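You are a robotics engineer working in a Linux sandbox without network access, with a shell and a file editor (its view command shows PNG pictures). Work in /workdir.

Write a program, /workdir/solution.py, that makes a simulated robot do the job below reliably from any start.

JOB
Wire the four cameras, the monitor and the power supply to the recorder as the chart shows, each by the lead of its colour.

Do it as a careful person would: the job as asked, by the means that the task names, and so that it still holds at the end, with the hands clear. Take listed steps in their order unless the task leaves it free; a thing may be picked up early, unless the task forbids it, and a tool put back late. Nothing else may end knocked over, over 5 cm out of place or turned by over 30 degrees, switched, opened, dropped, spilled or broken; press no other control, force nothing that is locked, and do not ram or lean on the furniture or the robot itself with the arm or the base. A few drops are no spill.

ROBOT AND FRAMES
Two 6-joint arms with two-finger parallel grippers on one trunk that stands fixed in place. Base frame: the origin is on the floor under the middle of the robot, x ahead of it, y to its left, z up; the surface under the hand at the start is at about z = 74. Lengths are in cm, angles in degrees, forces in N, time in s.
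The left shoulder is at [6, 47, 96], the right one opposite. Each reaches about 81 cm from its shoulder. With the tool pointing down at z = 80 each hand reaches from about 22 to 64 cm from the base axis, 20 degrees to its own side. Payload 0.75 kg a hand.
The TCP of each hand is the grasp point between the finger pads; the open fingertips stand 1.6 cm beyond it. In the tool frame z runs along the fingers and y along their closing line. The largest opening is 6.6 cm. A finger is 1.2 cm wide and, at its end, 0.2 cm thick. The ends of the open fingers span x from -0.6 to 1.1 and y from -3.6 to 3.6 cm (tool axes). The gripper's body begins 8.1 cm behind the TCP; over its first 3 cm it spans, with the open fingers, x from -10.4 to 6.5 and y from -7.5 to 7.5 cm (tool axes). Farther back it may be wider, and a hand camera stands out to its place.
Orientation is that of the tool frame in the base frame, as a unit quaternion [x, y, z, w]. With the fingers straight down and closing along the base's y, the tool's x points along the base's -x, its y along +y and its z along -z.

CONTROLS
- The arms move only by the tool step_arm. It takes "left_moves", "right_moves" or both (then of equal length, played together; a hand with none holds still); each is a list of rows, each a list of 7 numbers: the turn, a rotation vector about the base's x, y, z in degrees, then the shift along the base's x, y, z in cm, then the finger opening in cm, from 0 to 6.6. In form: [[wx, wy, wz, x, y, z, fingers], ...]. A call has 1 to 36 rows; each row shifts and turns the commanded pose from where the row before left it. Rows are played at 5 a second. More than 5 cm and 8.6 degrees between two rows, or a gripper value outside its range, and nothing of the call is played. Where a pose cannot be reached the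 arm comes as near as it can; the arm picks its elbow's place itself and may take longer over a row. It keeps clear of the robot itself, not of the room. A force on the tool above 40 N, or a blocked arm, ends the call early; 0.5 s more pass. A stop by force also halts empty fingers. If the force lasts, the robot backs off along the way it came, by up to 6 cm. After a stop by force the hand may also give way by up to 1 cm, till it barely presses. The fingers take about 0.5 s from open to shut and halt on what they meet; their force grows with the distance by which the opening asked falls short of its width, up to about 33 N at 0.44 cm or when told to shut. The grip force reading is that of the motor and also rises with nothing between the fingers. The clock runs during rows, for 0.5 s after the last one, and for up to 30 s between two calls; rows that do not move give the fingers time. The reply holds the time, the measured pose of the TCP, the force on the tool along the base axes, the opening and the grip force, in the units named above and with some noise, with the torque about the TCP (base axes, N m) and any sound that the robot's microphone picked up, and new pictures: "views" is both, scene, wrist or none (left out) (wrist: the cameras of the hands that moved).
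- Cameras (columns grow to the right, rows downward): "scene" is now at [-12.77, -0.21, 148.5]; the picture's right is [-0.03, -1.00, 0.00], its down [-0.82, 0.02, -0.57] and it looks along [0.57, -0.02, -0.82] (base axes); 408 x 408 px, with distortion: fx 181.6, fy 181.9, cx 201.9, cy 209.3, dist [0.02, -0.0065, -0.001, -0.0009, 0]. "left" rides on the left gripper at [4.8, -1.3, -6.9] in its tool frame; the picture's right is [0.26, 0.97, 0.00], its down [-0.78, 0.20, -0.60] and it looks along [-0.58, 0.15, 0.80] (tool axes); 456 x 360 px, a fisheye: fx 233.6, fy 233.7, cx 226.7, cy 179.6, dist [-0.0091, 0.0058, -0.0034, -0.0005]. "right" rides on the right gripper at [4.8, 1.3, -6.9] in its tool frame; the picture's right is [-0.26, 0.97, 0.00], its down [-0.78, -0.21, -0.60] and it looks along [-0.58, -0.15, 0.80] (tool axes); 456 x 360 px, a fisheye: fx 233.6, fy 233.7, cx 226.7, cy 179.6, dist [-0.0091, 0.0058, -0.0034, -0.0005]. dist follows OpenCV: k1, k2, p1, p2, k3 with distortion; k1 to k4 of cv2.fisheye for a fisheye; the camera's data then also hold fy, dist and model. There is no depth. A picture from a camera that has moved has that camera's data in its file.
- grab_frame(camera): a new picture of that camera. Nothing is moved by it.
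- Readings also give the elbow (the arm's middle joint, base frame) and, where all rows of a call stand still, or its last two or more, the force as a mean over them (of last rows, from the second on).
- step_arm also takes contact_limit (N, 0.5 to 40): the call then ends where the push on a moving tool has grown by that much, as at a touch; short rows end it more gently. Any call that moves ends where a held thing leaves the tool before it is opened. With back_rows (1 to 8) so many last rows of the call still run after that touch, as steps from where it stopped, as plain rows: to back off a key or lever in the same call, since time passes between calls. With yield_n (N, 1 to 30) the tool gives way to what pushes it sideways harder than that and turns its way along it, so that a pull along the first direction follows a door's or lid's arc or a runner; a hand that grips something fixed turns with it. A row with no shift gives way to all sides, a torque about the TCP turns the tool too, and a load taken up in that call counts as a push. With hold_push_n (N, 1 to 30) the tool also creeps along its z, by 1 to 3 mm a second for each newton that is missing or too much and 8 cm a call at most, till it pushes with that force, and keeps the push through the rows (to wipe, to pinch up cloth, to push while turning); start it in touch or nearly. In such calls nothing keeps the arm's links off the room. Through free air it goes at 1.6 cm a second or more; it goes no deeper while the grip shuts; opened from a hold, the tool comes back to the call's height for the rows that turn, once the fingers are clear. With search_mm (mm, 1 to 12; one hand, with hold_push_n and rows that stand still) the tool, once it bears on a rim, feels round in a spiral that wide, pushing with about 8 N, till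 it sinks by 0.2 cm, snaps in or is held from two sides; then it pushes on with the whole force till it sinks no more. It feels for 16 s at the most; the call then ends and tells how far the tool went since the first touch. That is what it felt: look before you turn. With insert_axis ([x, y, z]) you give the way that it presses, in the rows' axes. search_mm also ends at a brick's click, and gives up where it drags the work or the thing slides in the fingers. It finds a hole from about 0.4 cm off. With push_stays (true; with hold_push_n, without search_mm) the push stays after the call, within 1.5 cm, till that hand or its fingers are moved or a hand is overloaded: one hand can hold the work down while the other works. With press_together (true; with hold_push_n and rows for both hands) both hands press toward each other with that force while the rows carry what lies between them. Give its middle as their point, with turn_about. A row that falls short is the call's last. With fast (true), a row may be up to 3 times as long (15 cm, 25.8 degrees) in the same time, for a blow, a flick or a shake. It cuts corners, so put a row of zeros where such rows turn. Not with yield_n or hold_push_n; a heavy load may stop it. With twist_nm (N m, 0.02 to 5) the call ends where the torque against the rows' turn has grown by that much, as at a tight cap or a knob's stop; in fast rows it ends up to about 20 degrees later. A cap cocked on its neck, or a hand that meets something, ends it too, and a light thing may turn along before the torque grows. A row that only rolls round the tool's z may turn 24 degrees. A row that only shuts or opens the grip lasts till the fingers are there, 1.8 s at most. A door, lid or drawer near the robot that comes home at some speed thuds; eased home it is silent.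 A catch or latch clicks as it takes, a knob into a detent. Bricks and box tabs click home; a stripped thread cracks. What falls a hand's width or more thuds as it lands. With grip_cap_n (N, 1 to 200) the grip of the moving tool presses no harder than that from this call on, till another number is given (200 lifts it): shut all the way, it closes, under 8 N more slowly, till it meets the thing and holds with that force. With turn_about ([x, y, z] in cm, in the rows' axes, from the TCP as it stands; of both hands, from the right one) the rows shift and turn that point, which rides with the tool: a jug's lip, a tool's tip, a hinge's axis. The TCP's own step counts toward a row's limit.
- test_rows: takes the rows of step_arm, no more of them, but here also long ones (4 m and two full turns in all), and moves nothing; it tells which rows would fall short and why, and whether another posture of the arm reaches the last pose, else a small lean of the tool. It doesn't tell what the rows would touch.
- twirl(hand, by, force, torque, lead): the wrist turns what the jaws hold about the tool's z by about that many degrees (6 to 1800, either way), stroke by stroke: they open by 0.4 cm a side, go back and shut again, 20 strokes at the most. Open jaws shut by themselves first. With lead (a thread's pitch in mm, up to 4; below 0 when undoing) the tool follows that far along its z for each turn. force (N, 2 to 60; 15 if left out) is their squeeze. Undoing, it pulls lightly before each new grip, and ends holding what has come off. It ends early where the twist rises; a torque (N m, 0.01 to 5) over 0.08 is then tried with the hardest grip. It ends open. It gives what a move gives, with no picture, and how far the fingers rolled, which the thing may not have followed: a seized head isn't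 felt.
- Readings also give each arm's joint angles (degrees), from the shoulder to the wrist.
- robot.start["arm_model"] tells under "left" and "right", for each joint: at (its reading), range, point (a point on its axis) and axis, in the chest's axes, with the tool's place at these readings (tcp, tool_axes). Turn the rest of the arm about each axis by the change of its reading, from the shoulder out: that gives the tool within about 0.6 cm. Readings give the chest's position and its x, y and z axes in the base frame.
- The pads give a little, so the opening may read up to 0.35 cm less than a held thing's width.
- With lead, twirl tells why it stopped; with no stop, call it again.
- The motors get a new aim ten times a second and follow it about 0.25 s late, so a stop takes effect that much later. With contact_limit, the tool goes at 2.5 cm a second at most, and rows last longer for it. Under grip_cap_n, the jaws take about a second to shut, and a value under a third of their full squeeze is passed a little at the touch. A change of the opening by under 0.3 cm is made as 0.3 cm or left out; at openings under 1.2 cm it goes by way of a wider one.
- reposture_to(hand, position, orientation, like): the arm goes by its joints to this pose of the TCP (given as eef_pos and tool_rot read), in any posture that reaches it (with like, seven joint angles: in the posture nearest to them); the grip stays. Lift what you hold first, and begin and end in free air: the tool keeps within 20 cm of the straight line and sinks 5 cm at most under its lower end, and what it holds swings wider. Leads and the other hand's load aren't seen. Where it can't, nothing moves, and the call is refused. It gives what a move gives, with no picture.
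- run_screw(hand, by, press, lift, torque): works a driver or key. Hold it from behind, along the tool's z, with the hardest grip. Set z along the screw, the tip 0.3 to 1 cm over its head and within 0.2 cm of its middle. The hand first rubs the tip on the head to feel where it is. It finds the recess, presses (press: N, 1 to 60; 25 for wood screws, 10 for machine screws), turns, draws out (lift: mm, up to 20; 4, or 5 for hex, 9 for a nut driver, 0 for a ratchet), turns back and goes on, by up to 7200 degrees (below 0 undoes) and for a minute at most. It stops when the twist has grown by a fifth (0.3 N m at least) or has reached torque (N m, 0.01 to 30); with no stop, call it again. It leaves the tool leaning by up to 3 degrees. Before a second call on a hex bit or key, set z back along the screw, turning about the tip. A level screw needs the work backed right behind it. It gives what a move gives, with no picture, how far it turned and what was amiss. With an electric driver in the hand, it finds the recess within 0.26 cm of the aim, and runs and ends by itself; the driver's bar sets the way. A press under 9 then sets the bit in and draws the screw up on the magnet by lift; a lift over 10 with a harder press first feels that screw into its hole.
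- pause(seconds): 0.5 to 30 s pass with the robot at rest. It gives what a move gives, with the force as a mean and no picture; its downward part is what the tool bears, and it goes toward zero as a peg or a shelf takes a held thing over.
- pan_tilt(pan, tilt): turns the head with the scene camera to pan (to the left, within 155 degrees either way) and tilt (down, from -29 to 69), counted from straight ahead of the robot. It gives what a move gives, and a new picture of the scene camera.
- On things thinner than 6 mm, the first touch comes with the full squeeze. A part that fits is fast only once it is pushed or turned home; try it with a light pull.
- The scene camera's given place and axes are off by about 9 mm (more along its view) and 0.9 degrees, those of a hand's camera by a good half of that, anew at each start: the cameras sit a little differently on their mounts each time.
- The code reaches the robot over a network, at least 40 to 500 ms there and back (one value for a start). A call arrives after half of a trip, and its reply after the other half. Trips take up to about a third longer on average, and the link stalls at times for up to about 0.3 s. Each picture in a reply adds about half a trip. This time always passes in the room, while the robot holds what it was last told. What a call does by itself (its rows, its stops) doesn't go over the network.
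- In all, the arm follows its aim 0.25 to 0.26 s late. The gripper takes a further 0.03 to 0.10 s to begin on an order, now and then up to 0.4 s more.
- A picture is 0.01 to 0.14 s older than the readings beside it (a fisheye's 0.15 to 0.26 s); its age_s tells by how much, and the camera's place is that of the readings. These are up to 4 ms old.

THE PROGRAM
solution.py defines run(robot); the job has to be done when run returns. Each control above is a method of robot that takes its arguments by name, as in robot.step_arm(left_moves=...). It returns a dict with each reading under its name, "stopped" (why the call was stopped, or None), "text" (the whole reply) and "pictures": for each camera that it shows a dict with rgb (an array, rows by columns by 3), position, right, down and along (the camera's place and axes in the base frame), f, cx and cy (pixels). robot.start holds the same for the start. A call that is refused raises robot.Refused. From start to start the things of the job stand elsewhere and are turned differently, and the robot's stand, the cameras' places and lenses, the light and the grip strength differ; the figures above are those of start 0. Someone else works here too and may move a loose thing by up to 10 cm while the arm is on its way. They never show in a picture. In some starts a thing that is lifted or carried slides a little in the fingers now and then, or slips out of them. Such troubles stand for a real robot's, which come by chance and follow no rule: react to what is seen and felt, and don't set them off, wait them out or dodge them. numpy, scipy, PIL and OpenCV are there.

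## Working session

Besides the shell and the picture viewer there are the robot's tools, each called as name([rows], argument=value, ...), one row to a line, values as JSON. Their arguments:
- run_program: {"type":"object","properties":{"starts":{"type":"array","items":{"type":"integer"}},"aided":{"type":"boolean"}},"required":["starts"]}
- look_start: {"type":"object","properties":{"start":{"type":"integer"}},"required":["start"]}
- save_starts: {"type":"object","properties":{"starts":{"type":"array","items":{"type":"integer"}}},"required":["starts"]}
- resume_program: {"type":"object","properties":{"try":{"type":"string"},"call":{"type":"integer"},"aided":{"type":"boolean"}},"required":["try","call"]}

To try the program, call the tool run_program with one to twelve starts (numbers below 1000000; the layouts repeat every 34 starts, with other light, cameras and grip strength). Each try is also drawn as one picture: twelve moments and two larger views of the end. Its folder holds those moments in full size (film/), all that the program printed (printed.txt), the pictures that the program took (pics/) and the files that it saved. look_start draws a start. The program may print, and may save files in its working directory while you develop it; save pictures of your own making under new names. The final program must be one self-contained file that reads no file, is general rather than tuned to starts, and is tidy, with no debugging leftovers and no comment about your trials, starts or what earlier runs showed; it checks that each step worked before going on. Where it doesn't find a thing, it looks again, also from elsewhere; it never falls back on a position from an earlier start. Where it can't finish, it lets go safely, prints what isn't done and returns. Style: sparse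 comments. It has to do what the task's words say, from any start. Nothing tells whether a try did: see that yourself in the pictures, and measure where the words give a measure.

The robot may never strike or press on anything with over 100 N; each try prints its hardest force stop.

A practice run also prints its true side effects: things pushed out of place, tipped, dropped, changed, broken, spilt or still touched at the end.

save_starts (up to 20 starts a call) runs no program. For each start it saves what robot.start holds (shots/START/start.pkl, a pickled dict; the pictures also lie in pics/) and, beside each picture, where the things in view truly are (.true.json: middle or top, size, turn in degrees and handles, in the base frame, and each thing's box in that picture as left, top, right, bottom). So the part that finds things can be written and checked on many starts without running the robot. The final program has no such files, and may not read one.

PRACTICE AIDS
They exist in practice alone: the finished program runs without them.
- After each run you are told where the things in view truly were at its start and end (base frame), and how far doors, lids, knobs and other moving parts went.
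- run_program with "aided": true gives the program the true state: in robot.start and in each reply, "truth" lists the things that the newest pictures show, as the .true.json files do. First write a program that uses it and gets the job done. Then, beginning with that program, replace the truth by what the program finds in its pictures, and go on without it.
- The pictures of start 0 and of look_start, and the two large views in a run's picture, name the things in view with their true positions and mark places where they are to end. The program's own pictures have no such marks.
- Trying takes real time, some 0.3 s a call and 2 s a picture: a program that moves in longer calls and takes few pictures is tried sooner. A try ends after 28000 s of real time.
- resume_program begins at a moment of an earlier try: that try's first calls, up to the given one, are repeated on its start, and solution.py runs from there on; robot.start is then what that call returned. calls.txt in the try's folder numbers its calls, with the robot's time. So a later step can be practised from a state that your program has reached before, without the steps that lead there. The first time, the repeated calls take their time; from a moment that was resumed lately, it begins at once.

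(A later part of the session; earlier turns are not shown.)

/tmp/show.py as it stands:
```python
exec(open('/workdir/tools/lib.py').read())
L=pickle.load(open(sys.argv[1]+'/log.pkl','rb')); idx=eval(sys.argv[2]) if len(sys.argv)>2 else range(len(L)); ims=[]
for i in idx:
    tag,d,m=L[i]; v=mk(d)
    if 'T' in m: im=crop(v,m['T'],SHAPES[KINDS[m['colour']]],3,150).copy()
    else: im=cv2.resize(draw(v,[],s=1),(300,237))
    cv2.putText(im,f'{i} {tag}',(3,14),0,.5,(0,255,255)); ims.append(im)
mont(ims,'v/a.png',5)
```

```bash
cd /workdir && cat src/4_plug* src/5_arm*
```

```text
# ---------------------------------------------------------------- plugs
# A plug's frame lies in the middle of its boot, x towards the tip, y across its broad side.

class Shape:
    def __init__(self, boot, tip, neck):
        self.boot, self.tip, self.neck = np.array(boot, float), np.array(tip, float), np.array(neck, float)
        self.reach = boot[0] / 2 + tip[0]
        self.parts = [(np.zeros(3), self.boot / 2), (np.array([(boot[0] + tip[0]) / 2, 0, 0]), self.tip / 2)]
        self.cord = (np.array([-boot[0] / 2 - 2, 0, 0]), np.array([2, neck[1] / 2, neck[1] / 2]))

    def edges(self, eye):
        """The edges seen from eye. In place of a colour mix: 1 for the boot's outline, 0 for its creases, -1 for the tip."""
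        rows = []
        for part, (centre, half) in enumerate(self.parts):
            for axis, si, sj in itertools.product(range(3), (-1, 1), (-1, 1)):
                u, a, b = np.eye(3)[axis], np.eye(3)[(axis + 1) % 3] * si, np.eye(3)[(axis + 2) % 3] * sj
                mid = centre + (a + b) * half
                sight = (eye - mid) / norm(eye - mid)
                low, high = sorted((sight @ a, sight @ b))
                if high < 0 or (low > 0 and (part or low < .15)) or (part and mid[0] < centre[0]):
                    continue
                role = -1 if part else int(low <= 0)
                normal = a + b if role else a - b
                count = int(np.clip(half[axis] * 8, 3, 9))
                rows.append(edge(mid - u * half, mid + u * half, normal, count, .14 / half[axis] / 2 + .05, (role, 0, 0)))
        E = np.vstack(rows)
        hidden = pierces(E[:, :3], eye, *self.cord) | ((E[:, 9] < 0) & pierces(E[:, :3], eye, np.zeros(3), self.boot / 2 + .03))
        return E[~hidden & ~((E[:, 9] > 0) & pierces(E[:, :3], eye, *self.parts[1]))]


def pierces(P, eye, centre, half):
    """Whether the lines from the points P to eye pass through the box."""
    d = eye - P + 1e-9
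    t = np.sort(np.stack([(centre - half - P) / d, (centre + half - P) / d]), axis=0)
    return t[1].min(1) > np.maximum(t[0].max(1), 0)


SHAPES = {'network': Shape((2.68, 1.29, 1.07), (1.22, 1.18, .77), (1, .8)),
          'video': Shape((2.7, 1.91, 1.06), (.87, 1.38, .42), (1, .8)),
          'power': Shape((2.68, 1.06, 1.06), (.95, .42, .42), (1, .8))}


def colour_steps(view, E, uv, t, n, reach):
    s = np.arange(-reach - 1.5, reach + 1.51, .5)
    p = profiles(view.rgb, uv, t, n, s)
    rise = norm(p[:, 3:] + p[:, 2:-1] - p[:, 1:-2] - p[:, :-3], axis=2)
    shift, found = peaks(rise / (p.mean((1, 2))[:, None] + 20) / .14, s[:-3] + .75, reach)
    return shift, found & (sample(view.clear, uv) > .5)


KINDS = {'green': 'network', 'red': 'network', 'blue': 'network', 'yellow': 'network', 'white': 'video', 'black': 'power'}
HUES = {'green': (-1, .05), 'red': (.87, -.48), 'blue': (-.45, .89), 'yellow': (.08, -1)}
CELL = .15
GRID = np.stack(np.meshgrid(np.arange(TABLE_FRONT - 2, .5, CELL), np.arange(-TABLE_SIDE - 2, TABLE_SIDE + 2, CELL), [.8],
                            indexing='ij'), -1)[:, :, 0]


def on_table(P, margin):
    return (P[..., 0] > TABLE_FRONT + margin) & (P[..., 0] < -margin) & (abs(P[..., 1]) < TABLE_SIDE - margin)


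def along_sight(view, P, z):
    """The points at height z that the view shows in the same place as P."""
    sight = view.T[:3, 3] - P
    return P + sight * (z - P[..., 2:]) / sight[..., 2:]


def table_colour(view):
    uv = view.project(GRID[::3, ::3][on_table(GRID[::3, ::3], 1)])
    uv = uv[sample(view.clear, uv) > .9]
    return np.median(sample(view.rgb, uv), 0) if len(uv) > 300 else None


def tints(view, table):
    """For each lead's colour, how much each pixel looks like it."""
    a = np.log((cv2.GaussianBlur(view.rgb, (0, 0), .7) + 8) / (table + 8))
    u, w, light = a[..., 0] - a[..., 1], a[..., 2] - (a[..., 0] + a[..., 1]) / 2, a.mean(2)
    size = np.hypot(u, w) + 1e-6
    maps = {c: ramp(size, .18, .36) * ramp((u * hue[0] + w * hue[1]) / size, .86, .95) for c, hue in HUES.items()}
    plain = (view.clear * (size < .07) * (light > -1)).astype(np.float32)
    light = light - cv2.blur(light * plain, (61, 61)) / (cv2.blur(plain, (61, 61)) + .01)
    maps['white'] = ramp(w + .4 * np.minimum(light, .25), .08, .16) * ramp(size, .36, .26) * ramp(light, -.15, 0)
    maps['black'] = ramp(light, -.45, -.7) * ramp(size, .45, .3)
    return {c: m.astype(np.float32) for c, m in maps.items()}


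def plan_view(view):
    """The table from above in each lead's colour, and the cells that the view shows."""
    uv, sight = view.project(GRID), view.T[:3, 3] - GRID
    seen = (sight[..., 2] > .5 * norm(sight, axis=2)) & (sample(view.clear, uv) > .9) & on_table(along_sight(view, GRID, 0), .25)
    return {colour: sample(tint, uv) * seen for colour, tint in view.tints.items()}, seen


def plan_values(plan, P):
    return sample(plan, ((P[..., :2] - GRID[0, 0, :2]) / CELL)[..., ::-1])


def best_strips(plan, cells, judge, least, spacing, count):
    """Poses of the strips that judge rates best, in order. It is given the plan's mean along (from x, to x, at y)."""
    yaws = np.arange(-180, 180, 10)
    along = np.c_[np.cos(np.radians(yaws)), np.sin(np.radians(yaws))]
    soft, found = cv2.GaussianBlur(plan, (0, 0), .8), []

    def mean(x0, x1, y):
        steps = np.linspace(x0, x1, 6)[:, None, None] * along + y * along[:, ::-1] * (-1, 1)
        return sample(soft, (cells[:, None, None] + steps / CELL)[..., ::-1]).mean(1)

    if len(cells):
        scores = judge(mean)
        score = scores.max(1)
        while len(found) < count and score.max() > least:
            k = score.argmax()
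            found.append(facing(GRID[tuple(cells[k])], yaws[scores[k].argmax()]))
            score[norm(cells - cells[k], axis=1) * CELL < spacing] = 0
    return found


def boot_candidates(plan, colour):
    flank = SHAPES[KINDS[colour]].boot[1] / 2 + .55

    def judge(mean):
        body = np.minimum(mean(-1.1, 1.1, .4), mean(-1.1, 1.1, -.4))
        return body * (.75 + .25 * mean(-2.9, -1.6, 0)) - (mean(-1.1, 1.1, flank) + mean(-1.1, 1.1, -flank)) / 4 - mean(1.7, 3, 0) / 2

    return best_strips(plan, np.argwhere(cv2.blur(plan, (7, 7)) > .5), judge, .42, 3, 4)


def cord_points(plan, spacing=2.):
    judge = lambda mean: mean(-1.2, 1.2, 0) - mean(-1, 1, .65) - mean(-1, 1, -.65) - (mean(-1, 1, .25) - mean(-1, 1, -.25)) ** 2
    return best_strips(plan, np.argwhere(plan > .6), judge, .6, spacing, 40)


def patches(shape, E, eye, colour):
    """Points that should show the lead's colour, and points round the boot that should not."""
    half, inner = shape.boot / 2, [[(x - shape.boot[0] / 2, 0, 0) for x in (-.5, -.8, -1.1, -1.4)]]
    for axis, side in itertools.product(range(3), (-1, 1)):
        P = np.insert(np.array(list(itertools.product((-.7, -.25, .25, .7), repeat=2))), axis, side, 1) * half
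        sight = (eye - P.mean(0)) / norm(eye - P.mean(0))
        if side * sight[axis] > .25 and (axis or side < 0) and (colour != 'white' or (axis, side) == (2, 1)):
            inner.append(P)
    rim = E[E[:, 9] > 0]
    out = np.cross(rim[:, 3:6], eye - rim[:, :3])
    out *= (np.sign((out * rim[:, 6:9]).sum(1)) / norm(out, axis=1))[:, None]
    outer = rim[:, :3] + .28 * out
    return np.vstack(inner), outer[~pierces(outer, outer + 1.5 * (outer - eye), *shape.cord) & ~pierces(outer, eye, *shape.cord)]


class Sighting:
    """A plug fitted to one view, starting from guess; sd bounds the shift and turn in the plug's own axes."""

    def __init__(self, view, colour, guess, sd, count=1500):
        shape, tint = SHAPES[KINDS[colour]], view.tints[colour]
        prior = np.diag(np.array(sd, float) ** 2)
        place = lambda x: guess @ nudged(np.eye(4), x)
        to_camera = lambda x: inv(view.T) @ place(x)
        eye = lambda x: inv(to_camera(x))[:3, 3]
        x = np.zeros(6)
        E = shape.edges(eye(x))
        inner, outer = patches(shape, E, eye(x), colour)
        n = traces(view, carried(to_camera(x), E))[2]
        weights = np.vstack([np.c_[n[:, 0] ** 2, 2 * n[:, 0] * n[:, 1], n[:, 1] ** 2, np.zeros((len(n), 3))],
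                             np.tile(np.eye(6)[3], (len(inner), 1)), np.tile(np.eye(6)[4], (len(outer), 1))])

        def features(blur):
            G, soft = gradients(view, blur), cv2.GaussianBlur(tint, (0, 0), blur)
            gx, gy = G[..., :3], G[..., 3:]
            soft = np.where(view.clear > .5, soft, .5)
            return np.dstack([(gx * gx).mean(2), (gx * gy).mean(2), (gy * gy).mean(2), soft, 1 - soft, soft])

        if count:
            x = search(view, np.vstack([E[:, :3], inner, outer]), weights, features, to_camera, prior, count, 1.5)
        E = shape.edges(eye(x))
        x, self.cov, self.agree, shown = refine(view, E, to_camera, x, prior, colour_steps, (2, 1.5, 1.5))
        self.T, self.edges, self.surprise = place(x), E, float(x @ inv(prior) @ x)
        looks = []
        for P in patches(shape, E, eye(x), colour):
            uv = view.pixels(mapped(to_camera(x), P))
            clear = sample(view.clear, uv)
            looks.append(float((sample(tint, uv) * clear).sum() / (clear.sum() + 1e-6)))
        self.filled, self.spilt = looks
        self.shown = float(shown.mean())
        self.match = float((self.agree & shown).sum() / max(shown.sum(), 10))
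        self.score = (self.match + self.filled - self.spilt) / 2 - self.surprise / 200
        self.plausible = self.match > .55 and self.filled > .4 and self.shown > .4


def best_sighting(view, colour, guesses, sd):
    """The best fit to the view. The first guess is the likeliest; the others are tried only where it fits badly."""
    first = Sighting(view, colour, guesses[0], sd)
    if first.match > .82 and first.score > .7 or len(guesses) == 1:
        return first
    other = max((Sighting(view, colour, guess, sd, 800) for guess in guesses[1:]), key=lambda seen: seen.score)
    return other if other.score > first.score + .05 else first


def gripped_sighting(view, colour, P, trust):
    """Fits a plug between the fingers, where it can only have slid and pivoted from P. Also gives how well its outline shows."""
    shape, G = SHAPES[KINDS[colour]], gradients(view, 1)
    slips = np.array([(x, 0, z) for x in np.arange(-1.2, 1.21, .08) for z in np.arange(-.72, .73, .08)])
    found = []
    for rise in range(-36, 37, 3):
        T = P @ facing(rise=rise)
        to_camera = inv(view.T) @ T
        E = shape.edges(inv(to_camera)[:3, 3])
        E = E[E[:, 9] >= 0]
        uv, _, n = traces(view, carried(to_camera, E))
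        weights = np.minimum(norm(view.pixels(mapped(to_camera, E[:, :3] + .2 * E[:, 3:6])) - uv, axis=1) / 4, 1) * (1 + abs(E[:, 4]))
        U = view.project(mapped(T, E[:, :3]) + (slips @ P[:3, :3].T)[:, None])
        steps = [sample(G[..., :3].copy(), U + k * n) * n[:, :1] + sample(G[..., 3:].copy(), U + k * n) * n[:, 1:] for k in (-.8, .8)]
        strength = np.minimum(np.max([(step ** 2).mean(2) for step in steps], 0), .6)
        shows = ((strength - .2) * (sample(view.clear, U) > .9)) @ weights
        score = shows - .6 * trust * np.log1p((slips ** 2).sum(1) / .2 ** 2 + (rise / 4) ** 2)
        k = score.argmax()
        found.append((score[k], shows[k], shifted(T, P[:3, :3] @ slips[k])))
    _, shows, T = max(found, key=lambda f: f[0])
    return Sighting(view, colour, T, np.array([.2, .07, .2, 2, 5, 1.5]) / trust, 0 if colour == 'black' else 1000), shows


def loose_sighting(view, colour, G, sd=(.5, .5, .3, 10, 6, 8)):
    """Fits a plug near G that may be rolled, held up by other leads, or point the other way."""
    yaw, rise, _ = angles(G)
    rolls = (0, 30, -30) if colour == 'black' else (0, 35, -35, 70, -70)
    others = [facing(along_sight(view, G[:3, 3], z), yaw, rise, roll) for z in (.6, 1.6, 2.8) for roll in rolls]
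    about = [facing(G[:3, 3], yaw + 180, -rise, roll) for roll in rolls[:3]]
    return best_sighting(view, colour, [G] + others + about, sd)


def loose_plugs(view, colour, plan):
    """Sightings of the plugs of that colour that the view shows on the table."""
    guesses = [pose(along_sight(view, G[:3, 3], .6), G[:3, :3]) for G in boot_candidates(plan, colour)]
    return [seen for seen in (loose_sighting(view, colour, G) for G in guesses) if seen.score > .62 and seen.shown > .6]


# ---------------------------------------------------------------- arms

WRIST = 20
PLATE_FRONT, PLATE_TOP = 17.3, 84.1
TRAVEL_Z = 11
# x, y to the hand's side, z, pitch, opening
CALIBRATION_POSES = ((-17, 15, 17, 12, 6.6), (-11, 10, 9, 25, 4), (-14, 19, 13, 18, 6.6), (-18, 6, 19, 8, 5),
                     (-14, 8, 12, 22, 6.6), (-19, 12, 22, 15, 3))


class Trouble(Exception):
    """A step did not work; the caller may look again and retry."""


def hand_pose(p, yaw=0., pitch=0., roll=0.):
    """Tool pose with the camera behind, fingers swung forward from straight down by pitch."""
    return facing(p, yaw, 0, roll) @ facing(rise=pitch) @ DOWN


def blend(A, B, laps):
    """The way from A to B as a function of 0..1, and its length in rows; laps adds whole turns about the vertical."""
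    yaws = [angles(T @ DOWN)[0] for T in (A, B)]
    tilts = [gap(np.eye(4), facing(yaw=-yaw) @ T @ DOWN)[3:] for yaw, T in zip(yaws, (A, B))]
    swing, lean, shift = wrap(yaws[1] - yaws[0]) + 360 * laps, tilts[1] - tilts[0], B[:3, 3] - A[:3, 3]
    way = lambda s: facing(A[:3, 3] + s * shift, yaws[0] + s * swing) @ pose(R=turn(tilts[0] + s * lean)) @ DOWN
    return way, norm(shift), abs(swing) + norm(lean)


class Arm:
    def __init__(self, rig, name):
        self.rig, self.name, self.side = rig, name, 1 if name == 'left' else -1
        self.bias, self.mount = np.zeros(6), None
        self.update(rig.robot.start)
        self.grip = min(self.width, 6.6)

    def update(self, reply):
        get = lambda key: reply[self.name + '_' + key]
        self.read = pose(get('eef_pos'), Rotation.from_quat(get('tool_rot')).as_matrix())
        self.q = np.array(get('joint angles'), float)[self.chain.used]
        self.width, self.force = get('grip_width'), np.array(get('wrist_force'))

    @property
    def chain(self):
        return self.rig.calibration.chains[self.name]

    @property
    def tool(self):
        return nudged(self.rig.calibration.tool(self.name, self.q, self.read), self.bias)

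    def slack(self, q):
        """Degrees left to the nearest joint limit."""
        return min((q - self.chain.range[:, 0]).min(), (self.chain.range[:, 1] - q).min())

    def strain(self, T, opening=3.):
        """How awkward a tool pose is for this arm: 0 if easy, infinite if out of reach."""
        calibration = self.rig.calibration
        base = calibration.parts(self.name)[0] @ T
        out = mapped(base, (0, 0, -WRIST)) - self.chain.points[1]
        swing = -np.degrees(np.arctan2(out[1], out[0]))
        seed = np.array([swing * self.side, 25, 85, 0, 60, wrap(swing + angles(base @ DOWN)[0]) * self.side])
        q = calibration.joints(self.name, T, seed) if norm(out) < 62 else None
        if q is None or self.slack(q) < 8 or q[2] < 32 or q[4] < 13:
            return np.inf
        # The robot keeps the hand as it reads it off its own plate; the true hand has to stay off as well.
        P = np.vstack([mapped(tool, np.vstack([RAILS, finger_points(opening)])) for tool in (self.chain.forward(q), base)])
        room = np.maximum(P[:, 0] - PLATE_FRONT, P[:, 2] - PLATE_TOP).min()
        if room < 0:
            return np.inf
        return max(0, 80 - q[2]) / 20 + max(0, 25 - q[4]) / 6 + max(0, 20 - self.slack(q)) / 12 + 3 * max(0, .8 - room)

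    def route(self, targets, stride=3., start=None):
        """Joint readings, a row apart, along straight lines through the targets; None if the arm can't follow."""
        A, q = start or (self.tool, self.q)
        route = []
        for B in targets:
            for laps in (0, -1, 1):
                way, length, swing = blend(A, B, laps)
                count, leg = int(max(1, np.ceil(length / stride), np.ceil(swing / 7.5))), [q]
                for s in np.arange(1, count + 1) / count:
                    step = self.rig.calibration.joints(self.name, nudged(way(s), -self.bias), leg[-1])
                    if step is None or self.slack(step) < min(3, self.slack(q) - .5):
                        break
                    parts = int(np.ceil(abs(step - leg[-1]).max() / 12 + 1e-6))
                    leg += list(np.linspace(leg[-1], step, parts + 1)[1:])
                else:
                    break
            else:
                return None
            route += leg[1:]
            A, q = B, leg[-1]
        return route

    def rows(self, route, grip, start=None):
        poses, rows = [self.read if start is None else start] + [self.chain.forward(q) for q in route], []
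        for A, B in zip(poses, poses[1:]):
            step = gap(A, B)
            parts = int(max(1, np.ceil(norm(step[:3]) / 4.8), np.ceil(norm(step[3:]) / 8.4)))
            rows += [[*(step[3:] / parts), *(step[:3] / parts), grip]] * parts
        return rows

    def play(self, rows):
        for i in range(0, len(rows), 36):
            moves = {self.name + '_moves': [[float(v) for v in row] for row in rows[i:i + 36]]}
            try:
                reply = self.rig.note(self.rig.robot.step_arm(views='none', **moves))
            except self.rig.robot.Refused as refusal:
                raise Trouble('a move was refused: %s' % refusal)
            if reply['stopped']:
                break
        self.grip = rows[-1][6]
        return reply

    def move(self, *targets, grip=None, stride=3., rest=1):
        """One pass through the targets. Where the robot's plate is in the way, the hand backs off it."""
        grip = self.grip if grip is None else grip
        if norm(gap(self.tool, targets[-1])[:3]) > 6:
            self.bias = np.zeros(6)
        route = self.route(targets, stride)
        if route is None:
            raise Trouble('the %s hand cannot reach' % self.name)
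        if "robot's body" in self.play(self.rows(route, grip) + [[0] * 6 + [grip]] * rest)['text']:
            self.play([[0, 0, 0, .6, 0, .6, grip]])

    def go(self, *targets, within=.8, tries=3, **options):
        """Moves through the targets and trims the end pose."""
        for _ in range(tries):
            self.move(*targets, **options)
            targets, miss = targets[-1:], gap(self.tool, targets[-1])
            if norm(miss[:3]) < within and norm(miss[3:]) < 1 + 4 * within:
                return
        if norm(miss[:3]) > within + 1:
            raise Trouble('the %s hand was held up' % self.name)

    def raised(self):
        return shifted(self.tool, (0, 0, max(0, TRAVEL_Z - self.tool[2, 3])))

    def set_grip(self, grip):
        for _ in range(3):
            if not self.play([[0] * 6 + [grip]] * 2)['stopped']:
                break

    def picture(self):
        view = View(self.rig.robot.grab_frame(camera=self.name)['pictures'][self.name])
        self.read = view.stated @ inv(self.stated_mount)
        return view

    def look(self, view=None):
        """A placed picture from this hand. It also refreshes the calibration."""
        view, calibration = view or self.picture(), self.rig.calibration
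        mask_fingers(view, self.mount, self.width)
        tool, view.edges = calibration.fit(view, self.name, self.q, self.read, self.mount)
        self.bias = gap(calibration.tool(self.name, self.q, self.read), tool)
        view.T = tool @ self.mount
        table = table_colour(view)
        self.table = self.table if table is None else table
        view.tints = tints(view, self.table)
        return view


class Rig:
    def __init__(self, robot):
        self.robot, self.time, self.snaps = robot, 0, 0
        self.calibration = Calibration(robot.start, self.locate_bench())
        self.arms = [Arm(self, name) for name in HANDS]

    def note(self, reply):
        self.time = reply['t']
        self.snaps += 'snap' in str(reply.get('heard'))
        for arm in self.arms:
            arm.update(reply)
        return reply

    def locate_bench(self):
        bench = find_bench(View(self.robot.start['pictures']['scene']))
        for pan, tilt in ((0, 48), (12, 42), (-12, 42)):
            if bench is None:
                bench = find_bench(View(self.robot.pan_tilt(pan=pan, tilt=tilt)['pictures']['scene']))
        if bench is None:
            raise Trouble('the chart is not in sight')
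        return bench

    def calibrate(self, arm):
        """Finds the camera's seat on the hand and the arm's errors."""
        first = View(self.robot.start['pictures'][arm.name])
        reading = pose(self.robot.start[arm.name + '_eef_pos'], Rotation.from_quat(self.robot.start[arm.name + '_tool_rot']).as_matrix())
        arm.stated_mount, arm.table = inv(reading) @ first.stated, np.array([170., 160, 150])
        seen, good = [(first, arm.width)], 0
        for x, y, z, pitch, grip in CALIBRATION_POSES:
            arm.go(hand_pose((x, y * arm.side, z), 0, pitch), grip=grip, within=2, rest=2)
            view = arm.picture()
            seen.append((view, arm.width))
            arm.mount = find_mount(seen, arm.stated_mount)
            if arm.mount is not None:
                clear = view.clear.copy()
                good += arm.look(view).edges >= 70
                view.clear = clear
            if good >= 2:
                return
        raise Trouble('the %s camera does not make out the bench' % arm.name)

    def park(self, arm, grip=None):
        """Lifts the hand and takes it out to its own side."""
        spot = inv(self.calibration.parts(arm.name)[0]) @ hand_pose((27, 40 * arm.side, 98))
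        arm.go(arm.raised(), spot, within=3, grip=grip)
```

```bash
cd /workdir && cat src/6_plan* tools/dbg.py; cat tools/tr.sh tools/track.py
```

```text
# ---------------------------------------------------------------- planning grasps

DEVICES = [((0, -36, -1), (40, 36, DEVICE_TOP)), ((8.5, -27.5, 0), (40, -13, 12.7)), ((8.5, 13, 0), (40, 27.5, 12.7))]
PITCHES = (12, 20, 28, 35)
LEANS = (0, 6, -6, 12, -12, 19, -19, 26, -26, 33, -33)
RELEASE_LEANS = LEANS + (43, -43, 52, -52)
CORD_LENGTH, CORD_WIDTH, NECK = 40, .55, -2.6


def port_pose(port, back=0.):
    """Pose of a plug whose tip is that far before the port."""
    kind, y = PORTS[port]
    return pose((-SHAPES[kind].reach - back, y, PORT_Z))


def home_pose(port):
    return port_pose(port, -SHAPES[PORTS[port][0]].tip[0])


def clearance(T, opening, seated):
    """Least distance of a hand at T from the devices and the seated plugs, and of its body from the leads on the table."""
    body = mapped(T, BODY)
    P = np.vstack([mapped(T, finger_points(opening)), body])
    blocks = DEVICES + [((-4, PORTS[p][1] - .9, 0), (0, PORTS[p][1] + .9, PORT_Z + .6)) for p in seated]
    return min(body[:, 2].min() - 1.8, *(np.maximum(low - P, P - high).max(1).min() for low, high in blocks))


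def levelled(T):
    """A loose plug's pose without its roll, and flat on the table unless it plainly lies on something."""
    yaw, rise, _ = angles(T)
    if T[2, 3] < .85 and abs(rise) < 8:
        return facing((*T[:2, 3], min(T[2, 3], .57) if T[2, 3] < .35 else .57), yaw)
    return facing((*T[:2, 3], max(T[2, 3], .57)), yaw, rise)


def rolled(T, colour, least):
    """How far a plug is rolled from lying flat. Pictures don't tell a small roll, nor a plug on its side."""
    roll = wrap(angles(T)[2], 90 if KINDS[colour] == 'power' else 180)
    return roll if least < abs(roll) < 56 else 0


def leans_for(colour, roll):
    """Leans with which a plug can be gripped, and their cost. The broad video plug doesn't right itself in the grip."""
    leans = [lean for lean in LEANS if abs(lean - roll) <= 12 or lean == np.clip(roll, -33, 33)]
    return [(abs(lean - roll) / (4 if KINDS[colour] == 'video' else 10), lean) for lean in leans]


class Grasp:
    """A way to take a thing that lies at G: lean tips the hand sideways, flip turns it about, slide moves it to the tip."""

    def __init__(self, arm, pitch, lean=0, flip=0, slide=0., width=1.3, gape=1.3, depth=.6):
        self.arm, self.pitch, self.lean, self.flip, self.slide = arm, pitch, lean, flip, slide
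        self.width, self.opening, self.depth = width, width + gape, depth
        self.kind = (arm.name, pitch, flip)

    def tool(self, G, lean=None):
        lean = self.lean if lean is None else lean
        T = levelled(G) @ facing((self.slide, 0, 0), roll=lean) @ hand_pose((0, 0, 0), self.flip, self.pitch) @ pose((-.4, 0, -1.53))
        tips = mapped(T, finger_points(self.width)[::24])
        height = max(tips[:, 2].mean() - self.depth - abs(lean) / 150, -.1) + .22 * max(0, abs(lean) - 37)
        return shifted(T, (0, 0, height - tips[:, 2].min()))

    def effort(self, G, seated, lean=None):
        T = self.tool(G, lean)
        if clearance(T, self.opening, seated) < .35:
            return np.inf
        low = self.arm.strain(T, self.opening)
        return low if low == np.inf else max(low, self.arm.strain(shifted(T, (0, 0, 6)))) / 2


def covered(clutter, G, xs, ys):
    """The share of a patch, given in the axes of G, that other leads cover."""
    x, y = np.meshgrid(np.linspace(*xs, 8), np.linspace(*ys, 5))
    return float(plan_values(clutter, mapped(levelled(G), np.stack([x, y, 0 * x], -1))).mean())


def hindrance(clutter, G, slide, width, gape):
    """The cost of other leads lying where the fingers come down."""
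    xs, near, far = (slide - .8, slide + .7), width / 2 + .15, (width + gape) / 2 + .2
    return 6 * (covered(clutter, G, xs, (near, far)) + covered(clutter, G, xs, (-far, -near)) + covered(clutter, G, xs, (-near, near)))


def cheapest(options, complete, limit):
    """The best of the (cost, ...) options below the limit, or None. complete gives the rest of an option's cost and its result."""
    best = None
    for cost, *option in sorted(options, key=lambda option: option[0]):
        if cost < limit:
            rest, result = complete(limit - cost, *option)
            if cost + rest < limit:
                limit, best = cost + rest, result
    return best


class Planner:
    """Chooses grasps and places from what is known of the table."""

    def __init__(self, arms, wiring):
        self.arms, self.wiring, self.seated, self.strains = arms, wiring, set(), {}
        self.failed, self.failed_places = [], []
        self.plans = {colour: np.zeros(GRID.shape[:2], np.float32) for colour in wiring}

    def clutter(self, colour):
        return np.max([plan for c, plan in self.plans.items() if c != colour], 0) * (GRID[..., 0] < -.8)

    def anchors(self, colour):
        return [port_pose(port)[:3, 3] for port in self.wiring[colour] if port in self.seated]

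    def takers(self, port):
        """The arms and pitches that work at the port, with their cost."""
        if port not in self.strains:
            strain = lambda arm, pitch: max(arm.strain(Grasp(arm, pitch).tool(port_pose(port, back))) for back in (-1, 5))
            self.strains[port] = [(strain(*kind), *kind) for kind in itertools.product(self.arms, PITCHES)]
        limit = max(2.3, min(s[0] for s in self.strains[port]) + .5)
        return [(2 * strain + abs(pitch - 22) / 16, arm, pitch) for strain, arm, pitch in self.strains[port] if strain < limit]

    def direct(self, colour, G, port, limit=9):
        """A grasp with which the plug at G can go straight to the port, or None."""
        width, clutter, options = SHAPES[KINDS[colour]].boot[1], self.clutter(colour), []
        for gape, slide in itertools.product((1.3, .8), (0, -.35, .25)):
            hindered = hindrance(clutter, G, slide, width, gape)
            extra, depth = hindered + abs(slide) + .3 * (1.3 - gape), .6 if hindered > .3 or G[2, 3] > 2.5 else .9
            for (cost, arm, pitch), (skew, lean) in itertools.product(self.takers(port), leans_for(colour, rolled(G, colour, 20))):
                grasp = Grasp(arm, pitch, lean, 0, slide, width, gape, depth)
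                if pitch > 15 or slide < 0:
                    options.append((cost + extra + skew + 1.5 * self.failed.count(grasp.kind), grasp))
        return cheapest(options, lambda _, grasp: (grasp.effort(G, self.seated), grasp), limit)

    def cord_holds(self, colour, G, seen):
        """The cost of each grasp on the lead behind the plug at G, the grasp, and the pose that it refers to."""
        clutter, anchors = self.clutter(colour), self.anchors(colour)
        away = lambda C: norm(C[:2, 3] - G[:2, 3])
        points = [C for C in cord_points(self.plans[colour]) if away(C) > 4 * seen and all(norm(C[:3, 3] - a) > 10 for a in anchors)]
        along = lambda C: facing((*C[:2, 3], .3), angles(G)[0] + wrap(angles(C)[0] - angles(G)[0], 180))
        holds = [(G, NECK, 0.)] * seen + [(along(C), 0, .5 + away(C) / 4) for C in sorted(points, key=away)[:12]]
        for (C, slide, cost), gape in itertools.product(holds, (1.5, .9)):
            cost += hindrance(clutter, C, slide, CORD_WIDTH, gape) * 1.5 + .6 * (1.5 - gape)
            cost += 2 * sum(norm(C[:2, 3] - place) < 1.5 for place in self.failed_places)
            for arm, pitch, flip, lean in itertools.product(self.arms, (5, 20), (0, 180), LEANS):
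                grasp = Grasp(arm, pitch, lean, flip, slide, CORD_WIDTH, gape)
                backwards = max(0, -np.cos(np.radians(angles(C)[0] + flip)))
                yield cost + abs(lean) / 15 + pitch / 60 + flip / 360 * (C is G) + backwards + self.failed.count(grasp.kind), grasp, C

    def relocation(self, colour, G, port, roll, seen):
        """How to take the plug at G by its lead to a free place and roll it flat: grasp, its pose, the place, the tool there."""
        yaw, spots, efforts = angles(G)[0], {}, {}

        def place(limit, grasp, C):
            effort, near = grasp.effort(C, self.seated), seen and norm(C[:2, 3] - G[:2, 3]) < 7
            if effort < limit and near not in spots:
                wish = np.clip(G[:2, 3] + G[:2, 0] * (3 if near else -4 if seen else -13), (-13, -26), (-10, 26))
                yaws = [np.clip(yaw, -100, 100) * share for share in (1, .75)] if near else [yaw]
                found = list(itertools.islice(self.free_spots(colour, port, wish, yaws), 40))
                spots[near] = found[:6] + found[6::3]
            askew = lambda lean: max(0, abs(wrap(roll + lean - grasp.lean, 180)) - 10) / 4 + abs(lean - grasp.lean) / 60
            options = [(effort + askew(lean) + rank / 10, lean, rank) for lean in RELEASE_LEANS for rank in range(len(spots.get(near, ())))]
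            for cost, lean, rank in sorted(option for option in options if option[0] < limit):
                P = spots[near][rank] @ inv(levelled(G)) @ C
                P[2, 3] = min(C[2, 3], .57)
                key = (grasp.kind, id(C), lean, rank)
                efforts[key] = efforts[key] if key in efforts else grasp.effort(P, self.seated, lean)
                if efforts[key] < 3:
                    return cost, (grasp, C, spots[near][rank], grasp.tool(P, lean))
            return np.inf, None

        return cheapest(self.cord_holds(colour, G, seen), place, 35)

    def free_spots(self, colour, port, wish, yaws):
        """Clear places near the wish from which a plug can go straight to the port; best first."""
        clutter, anchors = self.clutter(colour), self.anchors(colour)
        spots = [facing((x, y, .57), yaw) for x in np.arange(-19, -6, 1.5) for y in range(-30, 31, 2) for yaw in yaws]
        spots = [S for S in spots if all(norm(S[:3, 3] - anchor) < CORD_LENGTH for anchor in anchors)]
        spots.sort(key=lambda S: norm(S[:2, 3] - wish) + abs(wrap(angles(S)[0] - yaws[0])) / 6 + max(0, -14 - S[0, 3])
                   + 80 * covered(clutter, S, (-3, 2.8), (-1.6, 1.6)))
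        takers = [Grasp(arm, pitch) for _, arm, pitch in self.takers(port)]
        for S in spots:
            flat = facing(S[:3, 3], np.clip(angles(S)[0], -100, 100))
            if any(clearance(g.tool(flat), 3, self.seated) > 1.5 and g.arm.strain(g.tool(flat)) < 1.3 for g in takers):
                yield S


import pickle, time, traceback, zlib
np.set_printoptions(precision=2, suppress=True, linewidth=190)
LOG = []; CALLS = []; TXT = []; SPY = None
def say(*a): TXT.append('%3d %4.0f ' % (SPY.n, SPY.t) + ' '.join(str(x) for x in a))
class Spy:
    def __init__(s, robot): s.r = robot; s.start = robot.start; s.Refused = robot.Refused; s.n = 0; s.t = 0; s.last = robot.start; s.truth = robot.start.get('truth'); CALLS.append(('start', {}, robot.start))
    def __getattr__(s, name):
        def call(**kw):
            rep = getattr(s.r, name)(**kw); s.n += 1; s.last = rep; s.t = rep.get('t', s.t)
            CALLS.append((name, kw, {k: v for k, v in rep.items() if k != 'pictures'}))
            t = [l for l in rep['text'].split('\n') if l.startswith(('heard', 'the right tool', 'the left tool'))]
            if rep.get('stopped') or t: say('   .', ' | '.join(t), (rep.get('stopped') or '')[:110])
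            if rep.get('truth'): s.truth = rep['truth']
            return rep
        return call
def f6(T): return np.r_[T[:3, 3], angles(T)]
def fmt(x):
    if isinstance(x, np.ndarray) and x.shape == (4, 4): return '[%.2f %.2f %.2f | %.0f %.0f %.0f]' % tuple(f6(x))
    if isinstance(x, Grasp): return '<%s p%d l%d f%d s%.1f o%.1f>' % (x.arm.name, x.pitch, x.lean, x.flip, x.slide, x.opening)
    if isinstance(x, set) or callable(x): return ''
    if isinstance(x, Held): return 'held %.2f' % x.width
    if isinstance(x, (tuple, list)): return '(' + ' '.join(map(fmt, x)) + ')'
    if isinstance(x, np.ndarray) and x.size > 8: return '..'
    if isinstance(x, float): return '%.2f' % x
    if isinstance(x, Arm): return x.name
    return str(x)
def trace(cls, name, after=None):
    f = getattr(cls, name)
    def g(s, *a, **k):
        try: r = f(s, *a, **k)
        except Trouble as e:
            if not getattr(e, 'said', 0): say('!!', name, fmt(a), e); e.said = 1
            raise
        say(name, fmt(a), '->', after(s, r, *a) if after else fmt(r)); return r
    setattr(cls, name, g)
_look = Arm.look
def look(s, view=None):
    v = _look(s, view); d = {k: x for k, x in v.__dict__.items() if k != 'tints'}; d['rgb'] = d['rgb'].astype(np.uint8); d['clear'] = d['clear'].astype(np.uint8); d['table'] = s.table
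    v.no = len(LOG); LOG.append(dict(view=d, n=SPY.n, hand=s.name, fits=[], q=s.q, read=s.read, width=s.width, mount=s.mount, truth=SPY.truth, bench=s.rig.calibration.parts('left')[0]))
    say('  view', v.no, s.name, fmt(s.tool @ DOWN), 'edges', v.edges, 'bias', s.bias); return v
Arm.look = look
_best = best_sighting
def note_fit(view, colour, guess, sd, s, more=''):
    LOG[view.no]['fits'].append((colour, guess, sd, s.T, s.score))
    tr = ''
    c = [t for t in (SPY.truth or []) if colour in t['name'] and 'plug' in t['name']]
    if c:
        B = inv(LOG[-1]['bench']); t = min(c, key=lambda t: norm(mapped(B, t['centre']) - s.T[:3, 3])); tr = 'true %s %d %d' % (mapped(B, t['centre']).round(1), wrap(t['yaw'] + 90), t['tilt'] - 90)
    say('    fit v%d' % view.no, colour, fmt(s.T), 'score %.2f (m %.2f f %.2f s %.2f sh %.2f sur %.0f)' % (s.score, s.match, s.filled, s.spilt, s.shown, s.surprise), more, tr)
def best_sighting(view, colour, guesses, sd):
    s = _best(view, colour, guesses, sd); note_fit(view, colour, guesses[0], sd, s); return s
for _n in ('find', 'pick', 'lay', 'plug_in', 'shift', 'inspect', 'next_lead'): trace(Job, _n)
trace(Job, 'take', lambda s, r, g, *a: '%s width %.2f tool %s' % (fmt(r), g.arm.width, fmt(g.arm.tool @ inv(g.tool(r)) @ levelled(r))))
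for _n in ('direct', 'relocation'): trace(Planner, _n)
trace(Held, 'fit_for', lambda s, r, *a: '%s tip %s rel %s' % (r, mapped(inv(s.H), (.4, 0, 1.53)), angles(inv(s.H) @ DOWN).round()))
TIME_LIMIT = 1900
trace(Job, 'survey', lambda s, r, *a: '')
_gs = gripped_sighting
def gripped_sighting(view, colour, P, trust):
    s, shows = _gs(view, colour, P, trust); note_fit(view, colour, P, 'held', s, 'shows %.1f' % shows); return s, shows
WAY = []; _steer = Held.steer
def steer(s, route):
    try: return _steer(s, route)
    finally: y = min((p[1] for p in PORTS.values()), key=lambda y: abs(y - s.tip[1])); WAY.append('%.2f %.2f %.2f' % tuple(s.tip - (0, y, PORT_Z)) + (' <%.0f %.0f %.0f>' % tuple(angles(s.pose)) if abs(angles(s.pose)).max() > 1.5 else '') + ('!' if SPY.last['stopped'] else ''))
Held.steer = steer
def way(s, r, *a):
    t = '%s %s' % (r, ' | '.join(WAY)); WAY.clear(); return t
for _n in ('enter', 'push_home'): trace(Held, _n, way)
CKS = []; _advance = Job.advance
def advance(s, colour, port, misses):
    say('== advance', colour, port, misses); return _advance(s, colour, port, misses)
Job.advance = advance
_print = print
def print(*a): say('PRINT', *a)
_job = Job.__init__
def jobinit(s, *a, **k):
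    global JOB; JOB = s; _job(s, *a, **k)
Job.__init__ = jobinit
_run = run
def run(robot):
    global SPY; SPY = Spy(robot); t0 = time.process_time()
    try: _run(SPY)
    except Exception: say(traceback.format_exc()); _print(traceback.format_exc()[-400:])
    finally:
        _print('seated', len(JOB.seated), 'missing', sorted(set(PORTS) - set(JOB.seated)), 'troubles', sum('!!' in l for l in TXT), 'shifts', sum(' shift (' in l for l in TXT), 'cpu %.0f' % (time.process_time() - t0))
        pickle.dump(LOG, open('log.pkl', 'wb')); pickle.dump(CALLS, open('calls.pkl', 'wb')); open('trace.txt', 'w').write('\n'.join(TXT) + '\n')
#!/bin/sh
# compact trace: tr.sh RUN [from call] [to call] [width]
awk -v a=${2:-0} -v b=${3:-9999} '$1+0>=a && $1+0<=b && $1+0>0' runs/$1/trace.txt | grep -v -E 'PRINT|  view |went since' | sed -E 's/ -?0 -?0\]/]/g; s/ 0\.57 \|/|/g; s/the commanded pose is now.*//; s/ q \[.*//; s/stopped in row//; s/the force on the tool/F/; s/ +/ /g; s/score //; s/ sh 1.00//; s/\(\w+ \[[^]]*\] ([^)]*)\) ->/(\1) ->/' | cut -c1-${4:-160}
# track.py RUN colour : true places of a lead's plugs over time (bench frame)
exec(open('/workdir/tools/lib.py').read())
L=pickle.load(open('runs/%s/log.pkl'%sys.argv[1],'rb')); B=inv(L[-1]['bench']); last=None
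for i,l in enumerate(L):
    c=[mapped(B,t['centre']).round(1) for t in (l['truth'] or []) if sys.argv[2] in t['name'] and 'plug' in t['name']]
    new=[p for p in c if last is None or min([norm(p-q) for q in last]+[9])>1]
    if new: print('v%d call %d'%(i,l['n']),*new); last=(last or [])+new
```

```bash
cd /workdir && ls runs/038_start31 runs/038_start31/film | head -40; tools/tr.sh 038_start31 0 200 200 | head -90; python3 tools/track.py 038_start31 white
```

```text
runs/038_start31:
calls.pkl
calls.txt
film
film.png
log.pkl
pics
printed.txt
solution.py
trace.txt

runs/038_start31/film:
00_0s.png
01_51s.png
02_98s.png
03_178s.png
04_282s.png
05_447s.png
06_651s.png
07_816s.png
08_1007s.png
09_1310s.png
10_1613s.png
11_1890s.png
 8 16 survey (-12 20) -> 
 15 29 survey (-12 -20) -> 
 17 32 survey (-17 -18) -> 
 20 38 survey (-17 18) -> 
 20 38 next_lead ((blue black yellow red white green)) -> white
 20 38 == advance white monitor 0
 22 41 survey (-17.75 28.20) -> 
 22 41 fit v8 white [-17.58 28.18 0.26 | 78 1 -10] 0.97 (m 0.96 f 1.00 s 0.00 sur 2) true [-16.9 27.9 0.8] 76 0
 22 41 find (white monitor) -> [-17.58 28.18 0.26 | 78 1 -10]
 22 41 direct (monitor 9) -> <left p12 l0 f0 s-0.3 o3.2>
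 24 46 fit v9 white [-17.77 28.07 0.46 | 77 -1 -2] 0.82 (m 0.81 f 1.00 s 0.17 sur 1) true [-17. 27.9 0.8] 76 0
 26 51 fit v10 white [-17.72 28.01 0.51 | 76 1 -2] 0.94 (m 0.89 f 1.00 s 0.01 sur 0) true [-17. 27.9 0.8] 76 0
 29 56 . 1 (left hand): F passed its limit at 40 N (the readings are from after the 
 30 57 take (<left p12 l0 f0 s-0.3 o3.2> [-17.58 28.18 0.26 | 78 1 -10] ) -> [-17.72 28.01 0.51 | 76 1 -2] width 1.90 tool [-17.92 28.22 0.76 | 76]
 30 57 pick (<left p12 l0 f0 s-0.3 o3.2>) -> held 1.90
 32 62 fit v11 white [-9.28 32.25 5.56 | 2 -3 -1] 0.85 (m 0.77 f 0.96 s 0.00 sh 0.58 sur 2) shows 12.1 true [-8.4 32.1 5.8] 1 -2
 32 62 fit_for (monitor ) -> True tip [-0.31 0.01 -0.45] rel [-2. 13. -0.]
 34 65 fit v12 white [-4.14 32.34 4.47 | 0 1 -0] 0.87 (m 0.77 f 0.98 s 0.00 sh 0.60 sur 1) shows 10.9 true [-3.3 32.1 4.7] -1 0
 38 76 enter (monitor) -> True -0.07 0.03 0.55 | -0.06 0.64 0.15 | -0.07 0.40 0.14 | 0.18 -0.04 0.08
 41 81 . 4 (left hand): F passed its limit at 40 N (the readings are from after the 
 43 84 . 4 (left hand): F passed its limit at 40 N (the readings are from after the 
 44 86 . 4 (left hand): F passed its limit at 40 N (the readings are from after the 
 45 87 push_home () -> False 0.35 0.05 -0.22 | 0.51 0.06 -0.28 | 0.57 0.02 -0.35! | 1.07 0.06 -0.33 <-0 5 0> | 1.09 -0.03 -0.39 <-3 1 -0>! | 1.38 0.07 -0.34 <3 1 -0>! | 1.38 0.01 -0.33
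 50 95 fit v13 white [-8.90 32.54 7.12 | -2 3 0] 0.60 (m 0.82 f 0.78 s 0.39 sh 0.63 sur 2) shows 9.1 true [-8. 32.3 7.3] -3 6
 50 95 fit_for (monitor ) -> True tip [ 0.45 -0. -0.74] rel [-1. 14. -0.]
 52 98 fit v14 white [-4.50 32.56 4.55 | -0 3 -0] 0.73 (m 0.58 f 1.00 s 0.11 sh 0.62 sur 1) shows 10.0 true [-3.5 32.3 4.5] -1 3
 56 109 enter (monitor) -> True 1.23 -0.01 -0.32 | 0.03 0.03 -0.76 | -1.37 0.03 -1.48 | 0.00 -0.02 0.45 | 0.10 0.06 0.43 | 0.18 0.07 0.41 | 0.23 0.07 0.39
 59 113 . 3 (left hand): F passed its limit at 40 N (the readings are from after the 
 61 116 push_home () -> False 0.45 0.04 -0.10 | 0.71 0.06 -0.21 | 0.74 0.06 -0.23! | 0.98 0.13 -0.36 <1 4 -0> | 0.68 0.03 -0.35
 64 120 fit v15 white [-8.91 32.44 6.84 | 0 10 -0] 0.49 (m 0.47 f 0.90 s 0.39 sh 0.72 sur 1) shows 7.0 true [-8.1 32.1 7. ] -1 4
 64 120 fit_for (monitor ) -> False tip [ 0.68 -0.04 -1.43] rel [-0. 6. -0.]
 64 120 !! plug_in (held 1.90 monitor False) the white plug sits badly in the fingers
 67 127 . heard: thud, thud 
 68 129 lay (held 1.90 monitor) -> None
 68 129 == advance white monitor 1
 70 131 survey (-13.00 26.00) -> 
 72 134 survey (-7 25) -> 
 74 136 survey (-18 25) -> 
 76 140 survey (-7 9) -> 
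 78 142 survey (-18 9) -> 
 80 146 survey (-7 -9) -> 
 82 149 survey (-18 -9) -> 
 85 157 survey (-7 -25) -> 
 87 160 survey (-18 -25) -> 
 87 160 find (white monitor) -> None
 87 160 !! shift (white None monitor) the white lead is not in sight
 87 160 == advance white VIDEO 0
 89 162 survey (-14 -20.00) -> 
 91 165 survey (-7 -25) -> 
 93 167 survey (-18 -25) -> 
 96 175 survey (-7 -9) -> 
 98 178 survey (-18 -9) -> 
100 182 survey (-7 9) -> 
102 184 survey (-18 9) -> 
104 188 survey (-7 25) -> 
106 190 survey (-18 25) -> 
106 190 find (white VIDEO) -> None
106 190 !! shift (white None VIDEO) the white lead is not in sight
106 190 == advance white VIDEO 1
109 197 survey (-14 -20.00) -> 
111 199 survey (-7 -25) -> 
113 202 survey (-18 -25) -> 
116 210 survey (-7 -9) -> 
118 213 survey (-18 -9) -> 
120 216 survey (-7 9) -> 
122 219 survey (-18 9) -> 
124 222 survey (-7 25) -> 
126 225 survey (-18 25) -> 
126 225 find (white VIDEO) -> None
126 225 !! shift (white None VIDEO) the white lead is not in sight
128 228 survey (-17 18) -> 
131 234 survey (-17 -18) -> 
131 234 next_lead ((blue black yellow red green)) -> blue
131 234 == advance blue CAM D 0
133 238 survey (-1.70 -30.30) -> 
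133 238 fit v45 blue [-1.38 -30.20 0.67 | -95 1 2] 0.86 (m 0.98 f 0.99 s 0.24 sur 1) true [ -1.3 -30.8 0.5] -95 0
133 238 fit v45 blue [-2.25 4.32 0.08 | 99 2 52] 0.76 (m 0.93 f 0.73 s 0.09 sh 0.89 sur 6) true [-3.6 13.4 0.7] 102 -3
133 238 fit v45 blue [-2.40 1.83 0.77 | -91 7 -63] 0.73 (m 0.71 f 0.80 s 0.00 sur 5) true [-3.6 13.4 0.7] 102 -3
133 238 fit v45 blue [-1.32 -28.97 0.72 | -97 2 1] 0.57 (m 0.71 f 0.77 s 0.23 sur 12) true [ -1.3 -30.8 0.5] -95 0
133 238 find (blue CAM D) -> [-1.38 -30.20 0.67 | -95 1 2]
133 238 direct (CAM D 9) -> None
133 238 relocation (CAM D 0 True) -> (<right p5 l26 f180 s0.0 o1.5> [-1.25 -20.85 0.30 | -90] [-10.00 -26.00| -95] [-10.56 -16.38 1.57 | -88 -4 -154])
141 258 take (<right p5 l26 f180 s0.0 o1.5> [-1.25 -20.85 0.30 | -90] ) -> [-0.93 -21.09 0.30 | -90] width 0.00 tool [-0.90 -20.95 0.45 | -90]
141 258 !! shift (blue [-1.38 -30.20 0.67 | -95 1 2] CAM D) the grip on the blue lead is 0.00 cm wide
143 267 == advance blue CAM D 1
145 272 survey (-1.40 -30.45) -> 
145 272 fit v48 blue [-1.26 -30.14| -97 1 2] 0.86 (m 1.00 f 0.99 s 0.27 sur 0) true [ -1.2 -30.7 0.6] -97 0
145 272 fit v48 blue [-2.38 3.23 0.52 | 96 2 56] 0.81 (m 0.93 f 0.72 s 0.00 sh 0.62 sur 3) true [-3.7 13.4 0.7] 101 -3
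145 272 fit v48 blue [-2.76 -0.64 1.78 | -94 12 -53] 0.65 (m 0.81 f 0.66 s 0.09 sur 9) true [-3.7 13.4 0.7] 101 -3
145 272 find (blue CAM D) -> [-1.26 -30.14| -97 1 2]
v0 call 4 [-16.9  27.7   0.6] [-29.8 -13.4  -1.7]
v11 call 32 [-8.4 31.9  5.5] [-31.7  32.  -23.1]
v12 call 34 [-3.3 31.9  4.5] [-32.5  33.5 -18.3]
v13 call 50 [-8.  32.2  7.1] [-30.8  33.6 -22.6]
v16 call 70 [-48.6  23.2 -72.8] [-22.2  20.8 -73. ]
```

look_start(start=31)

```text
t: 0.0
left_eef_pos: [36.12, 39.61, 100.24]
left_tool_rot: [0.001, 1.0, 0.001, -0.006]
left_wrist_force: [-1.0, -0.3, 0.9]
left_torque: [-0.01, 0.05, 0.06]
left_grip_width: 6.6
left_grip_force: 0.0
left_joint angles: [13.7, -7.6, 0.0, 109.8, 0.1, 78.6, 13.6]
left_elbow: [7.89, 46.49, 126.5]
right_eef_pos: [28.65, 2.36, 97.45]
right_tool_rot: [-0.002, 1.0, -0.008, -0.004]
right_wrist_force: [0.0, -1.8, -0.7]
right_torque: [0.04, 0.03, -0.04]
right_grip_width: 6.6
right_grip_force: 0.1
right_joint angles: [65.3, 43.3, 0.0, 39.7, 0.1, 98.1, 65.0]
right_elbow: [16.4, -24.41, 113.8]
chest position: [0.02, -0.0, 95.97]
chest axes: [[1.0, -0.0004, 0.0], [0.0004, 1.0, 0.0], [0.0, 0.0, 1.0]]
head pan, tilt: [20.0, 58.6]
pictures: runs/039_start31/pics/000_scene.png, runs/039_start31/pics/000_right.png, runs/039_start31/pics/000_left.png
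```

View /workdir/runs/039_start31/pics/000_scene.png

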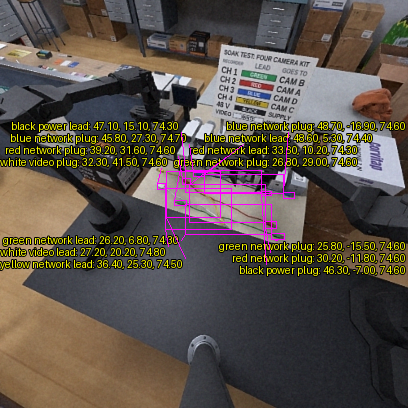

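```bash
cd /workdir && python3 tools/show.py 038_start31 '2 5 6 7' 1.5; cat tools/show.py
```

```text
# show.py RUN "view numbers" [scale: whole pictures]
exec(open('/workdir/tools/lib.py').read())
ims=[]; full=len(sys.argv)>3
for run,idx in zip(sys.argv[1].split(','),sys.argv[2].split(';')):
  L=pickle.load(open('runs/'+run+'/log.pkl','rb'))
  for i in eval(idx):
    e=L[i]; v=mk(e['view'])
    if e['fits'] and not full:
        c,g,sd,T,sc=max(e['fits'],key=lambda f:f[4]); im=crop(v,T,SHAPES[KINDS[c]],3,150,gamma=.55)[::-1,::-1].copy()
    else: im=draw(v,[],s=float(sys.argv[3]) if full else .66,gamma=.8)[::-1,::-1].copy()
    cv2.putText(im,f'{run[9:]} v{i} n{e["n"]}',(3,14),0,.5,(0,255,255)); ims.append(im)
mont(ims,'v/a.png',max(1,int(1500//ims[0].shape[1])))Traceback (most recent call last):
  File "/workdir/tools/show.py", line 6, in <module>
    for i in eval(idx):
             ~~~~^^^^^
  File "<string>", line 1
    2 5 6 7
      ^
SyntaxError: invalid syntax
```

```bash
cd /workdir && python3 tools/show.py 038_start31 '[2,5,6,7]' 1.5
```

```text
(no output)
```

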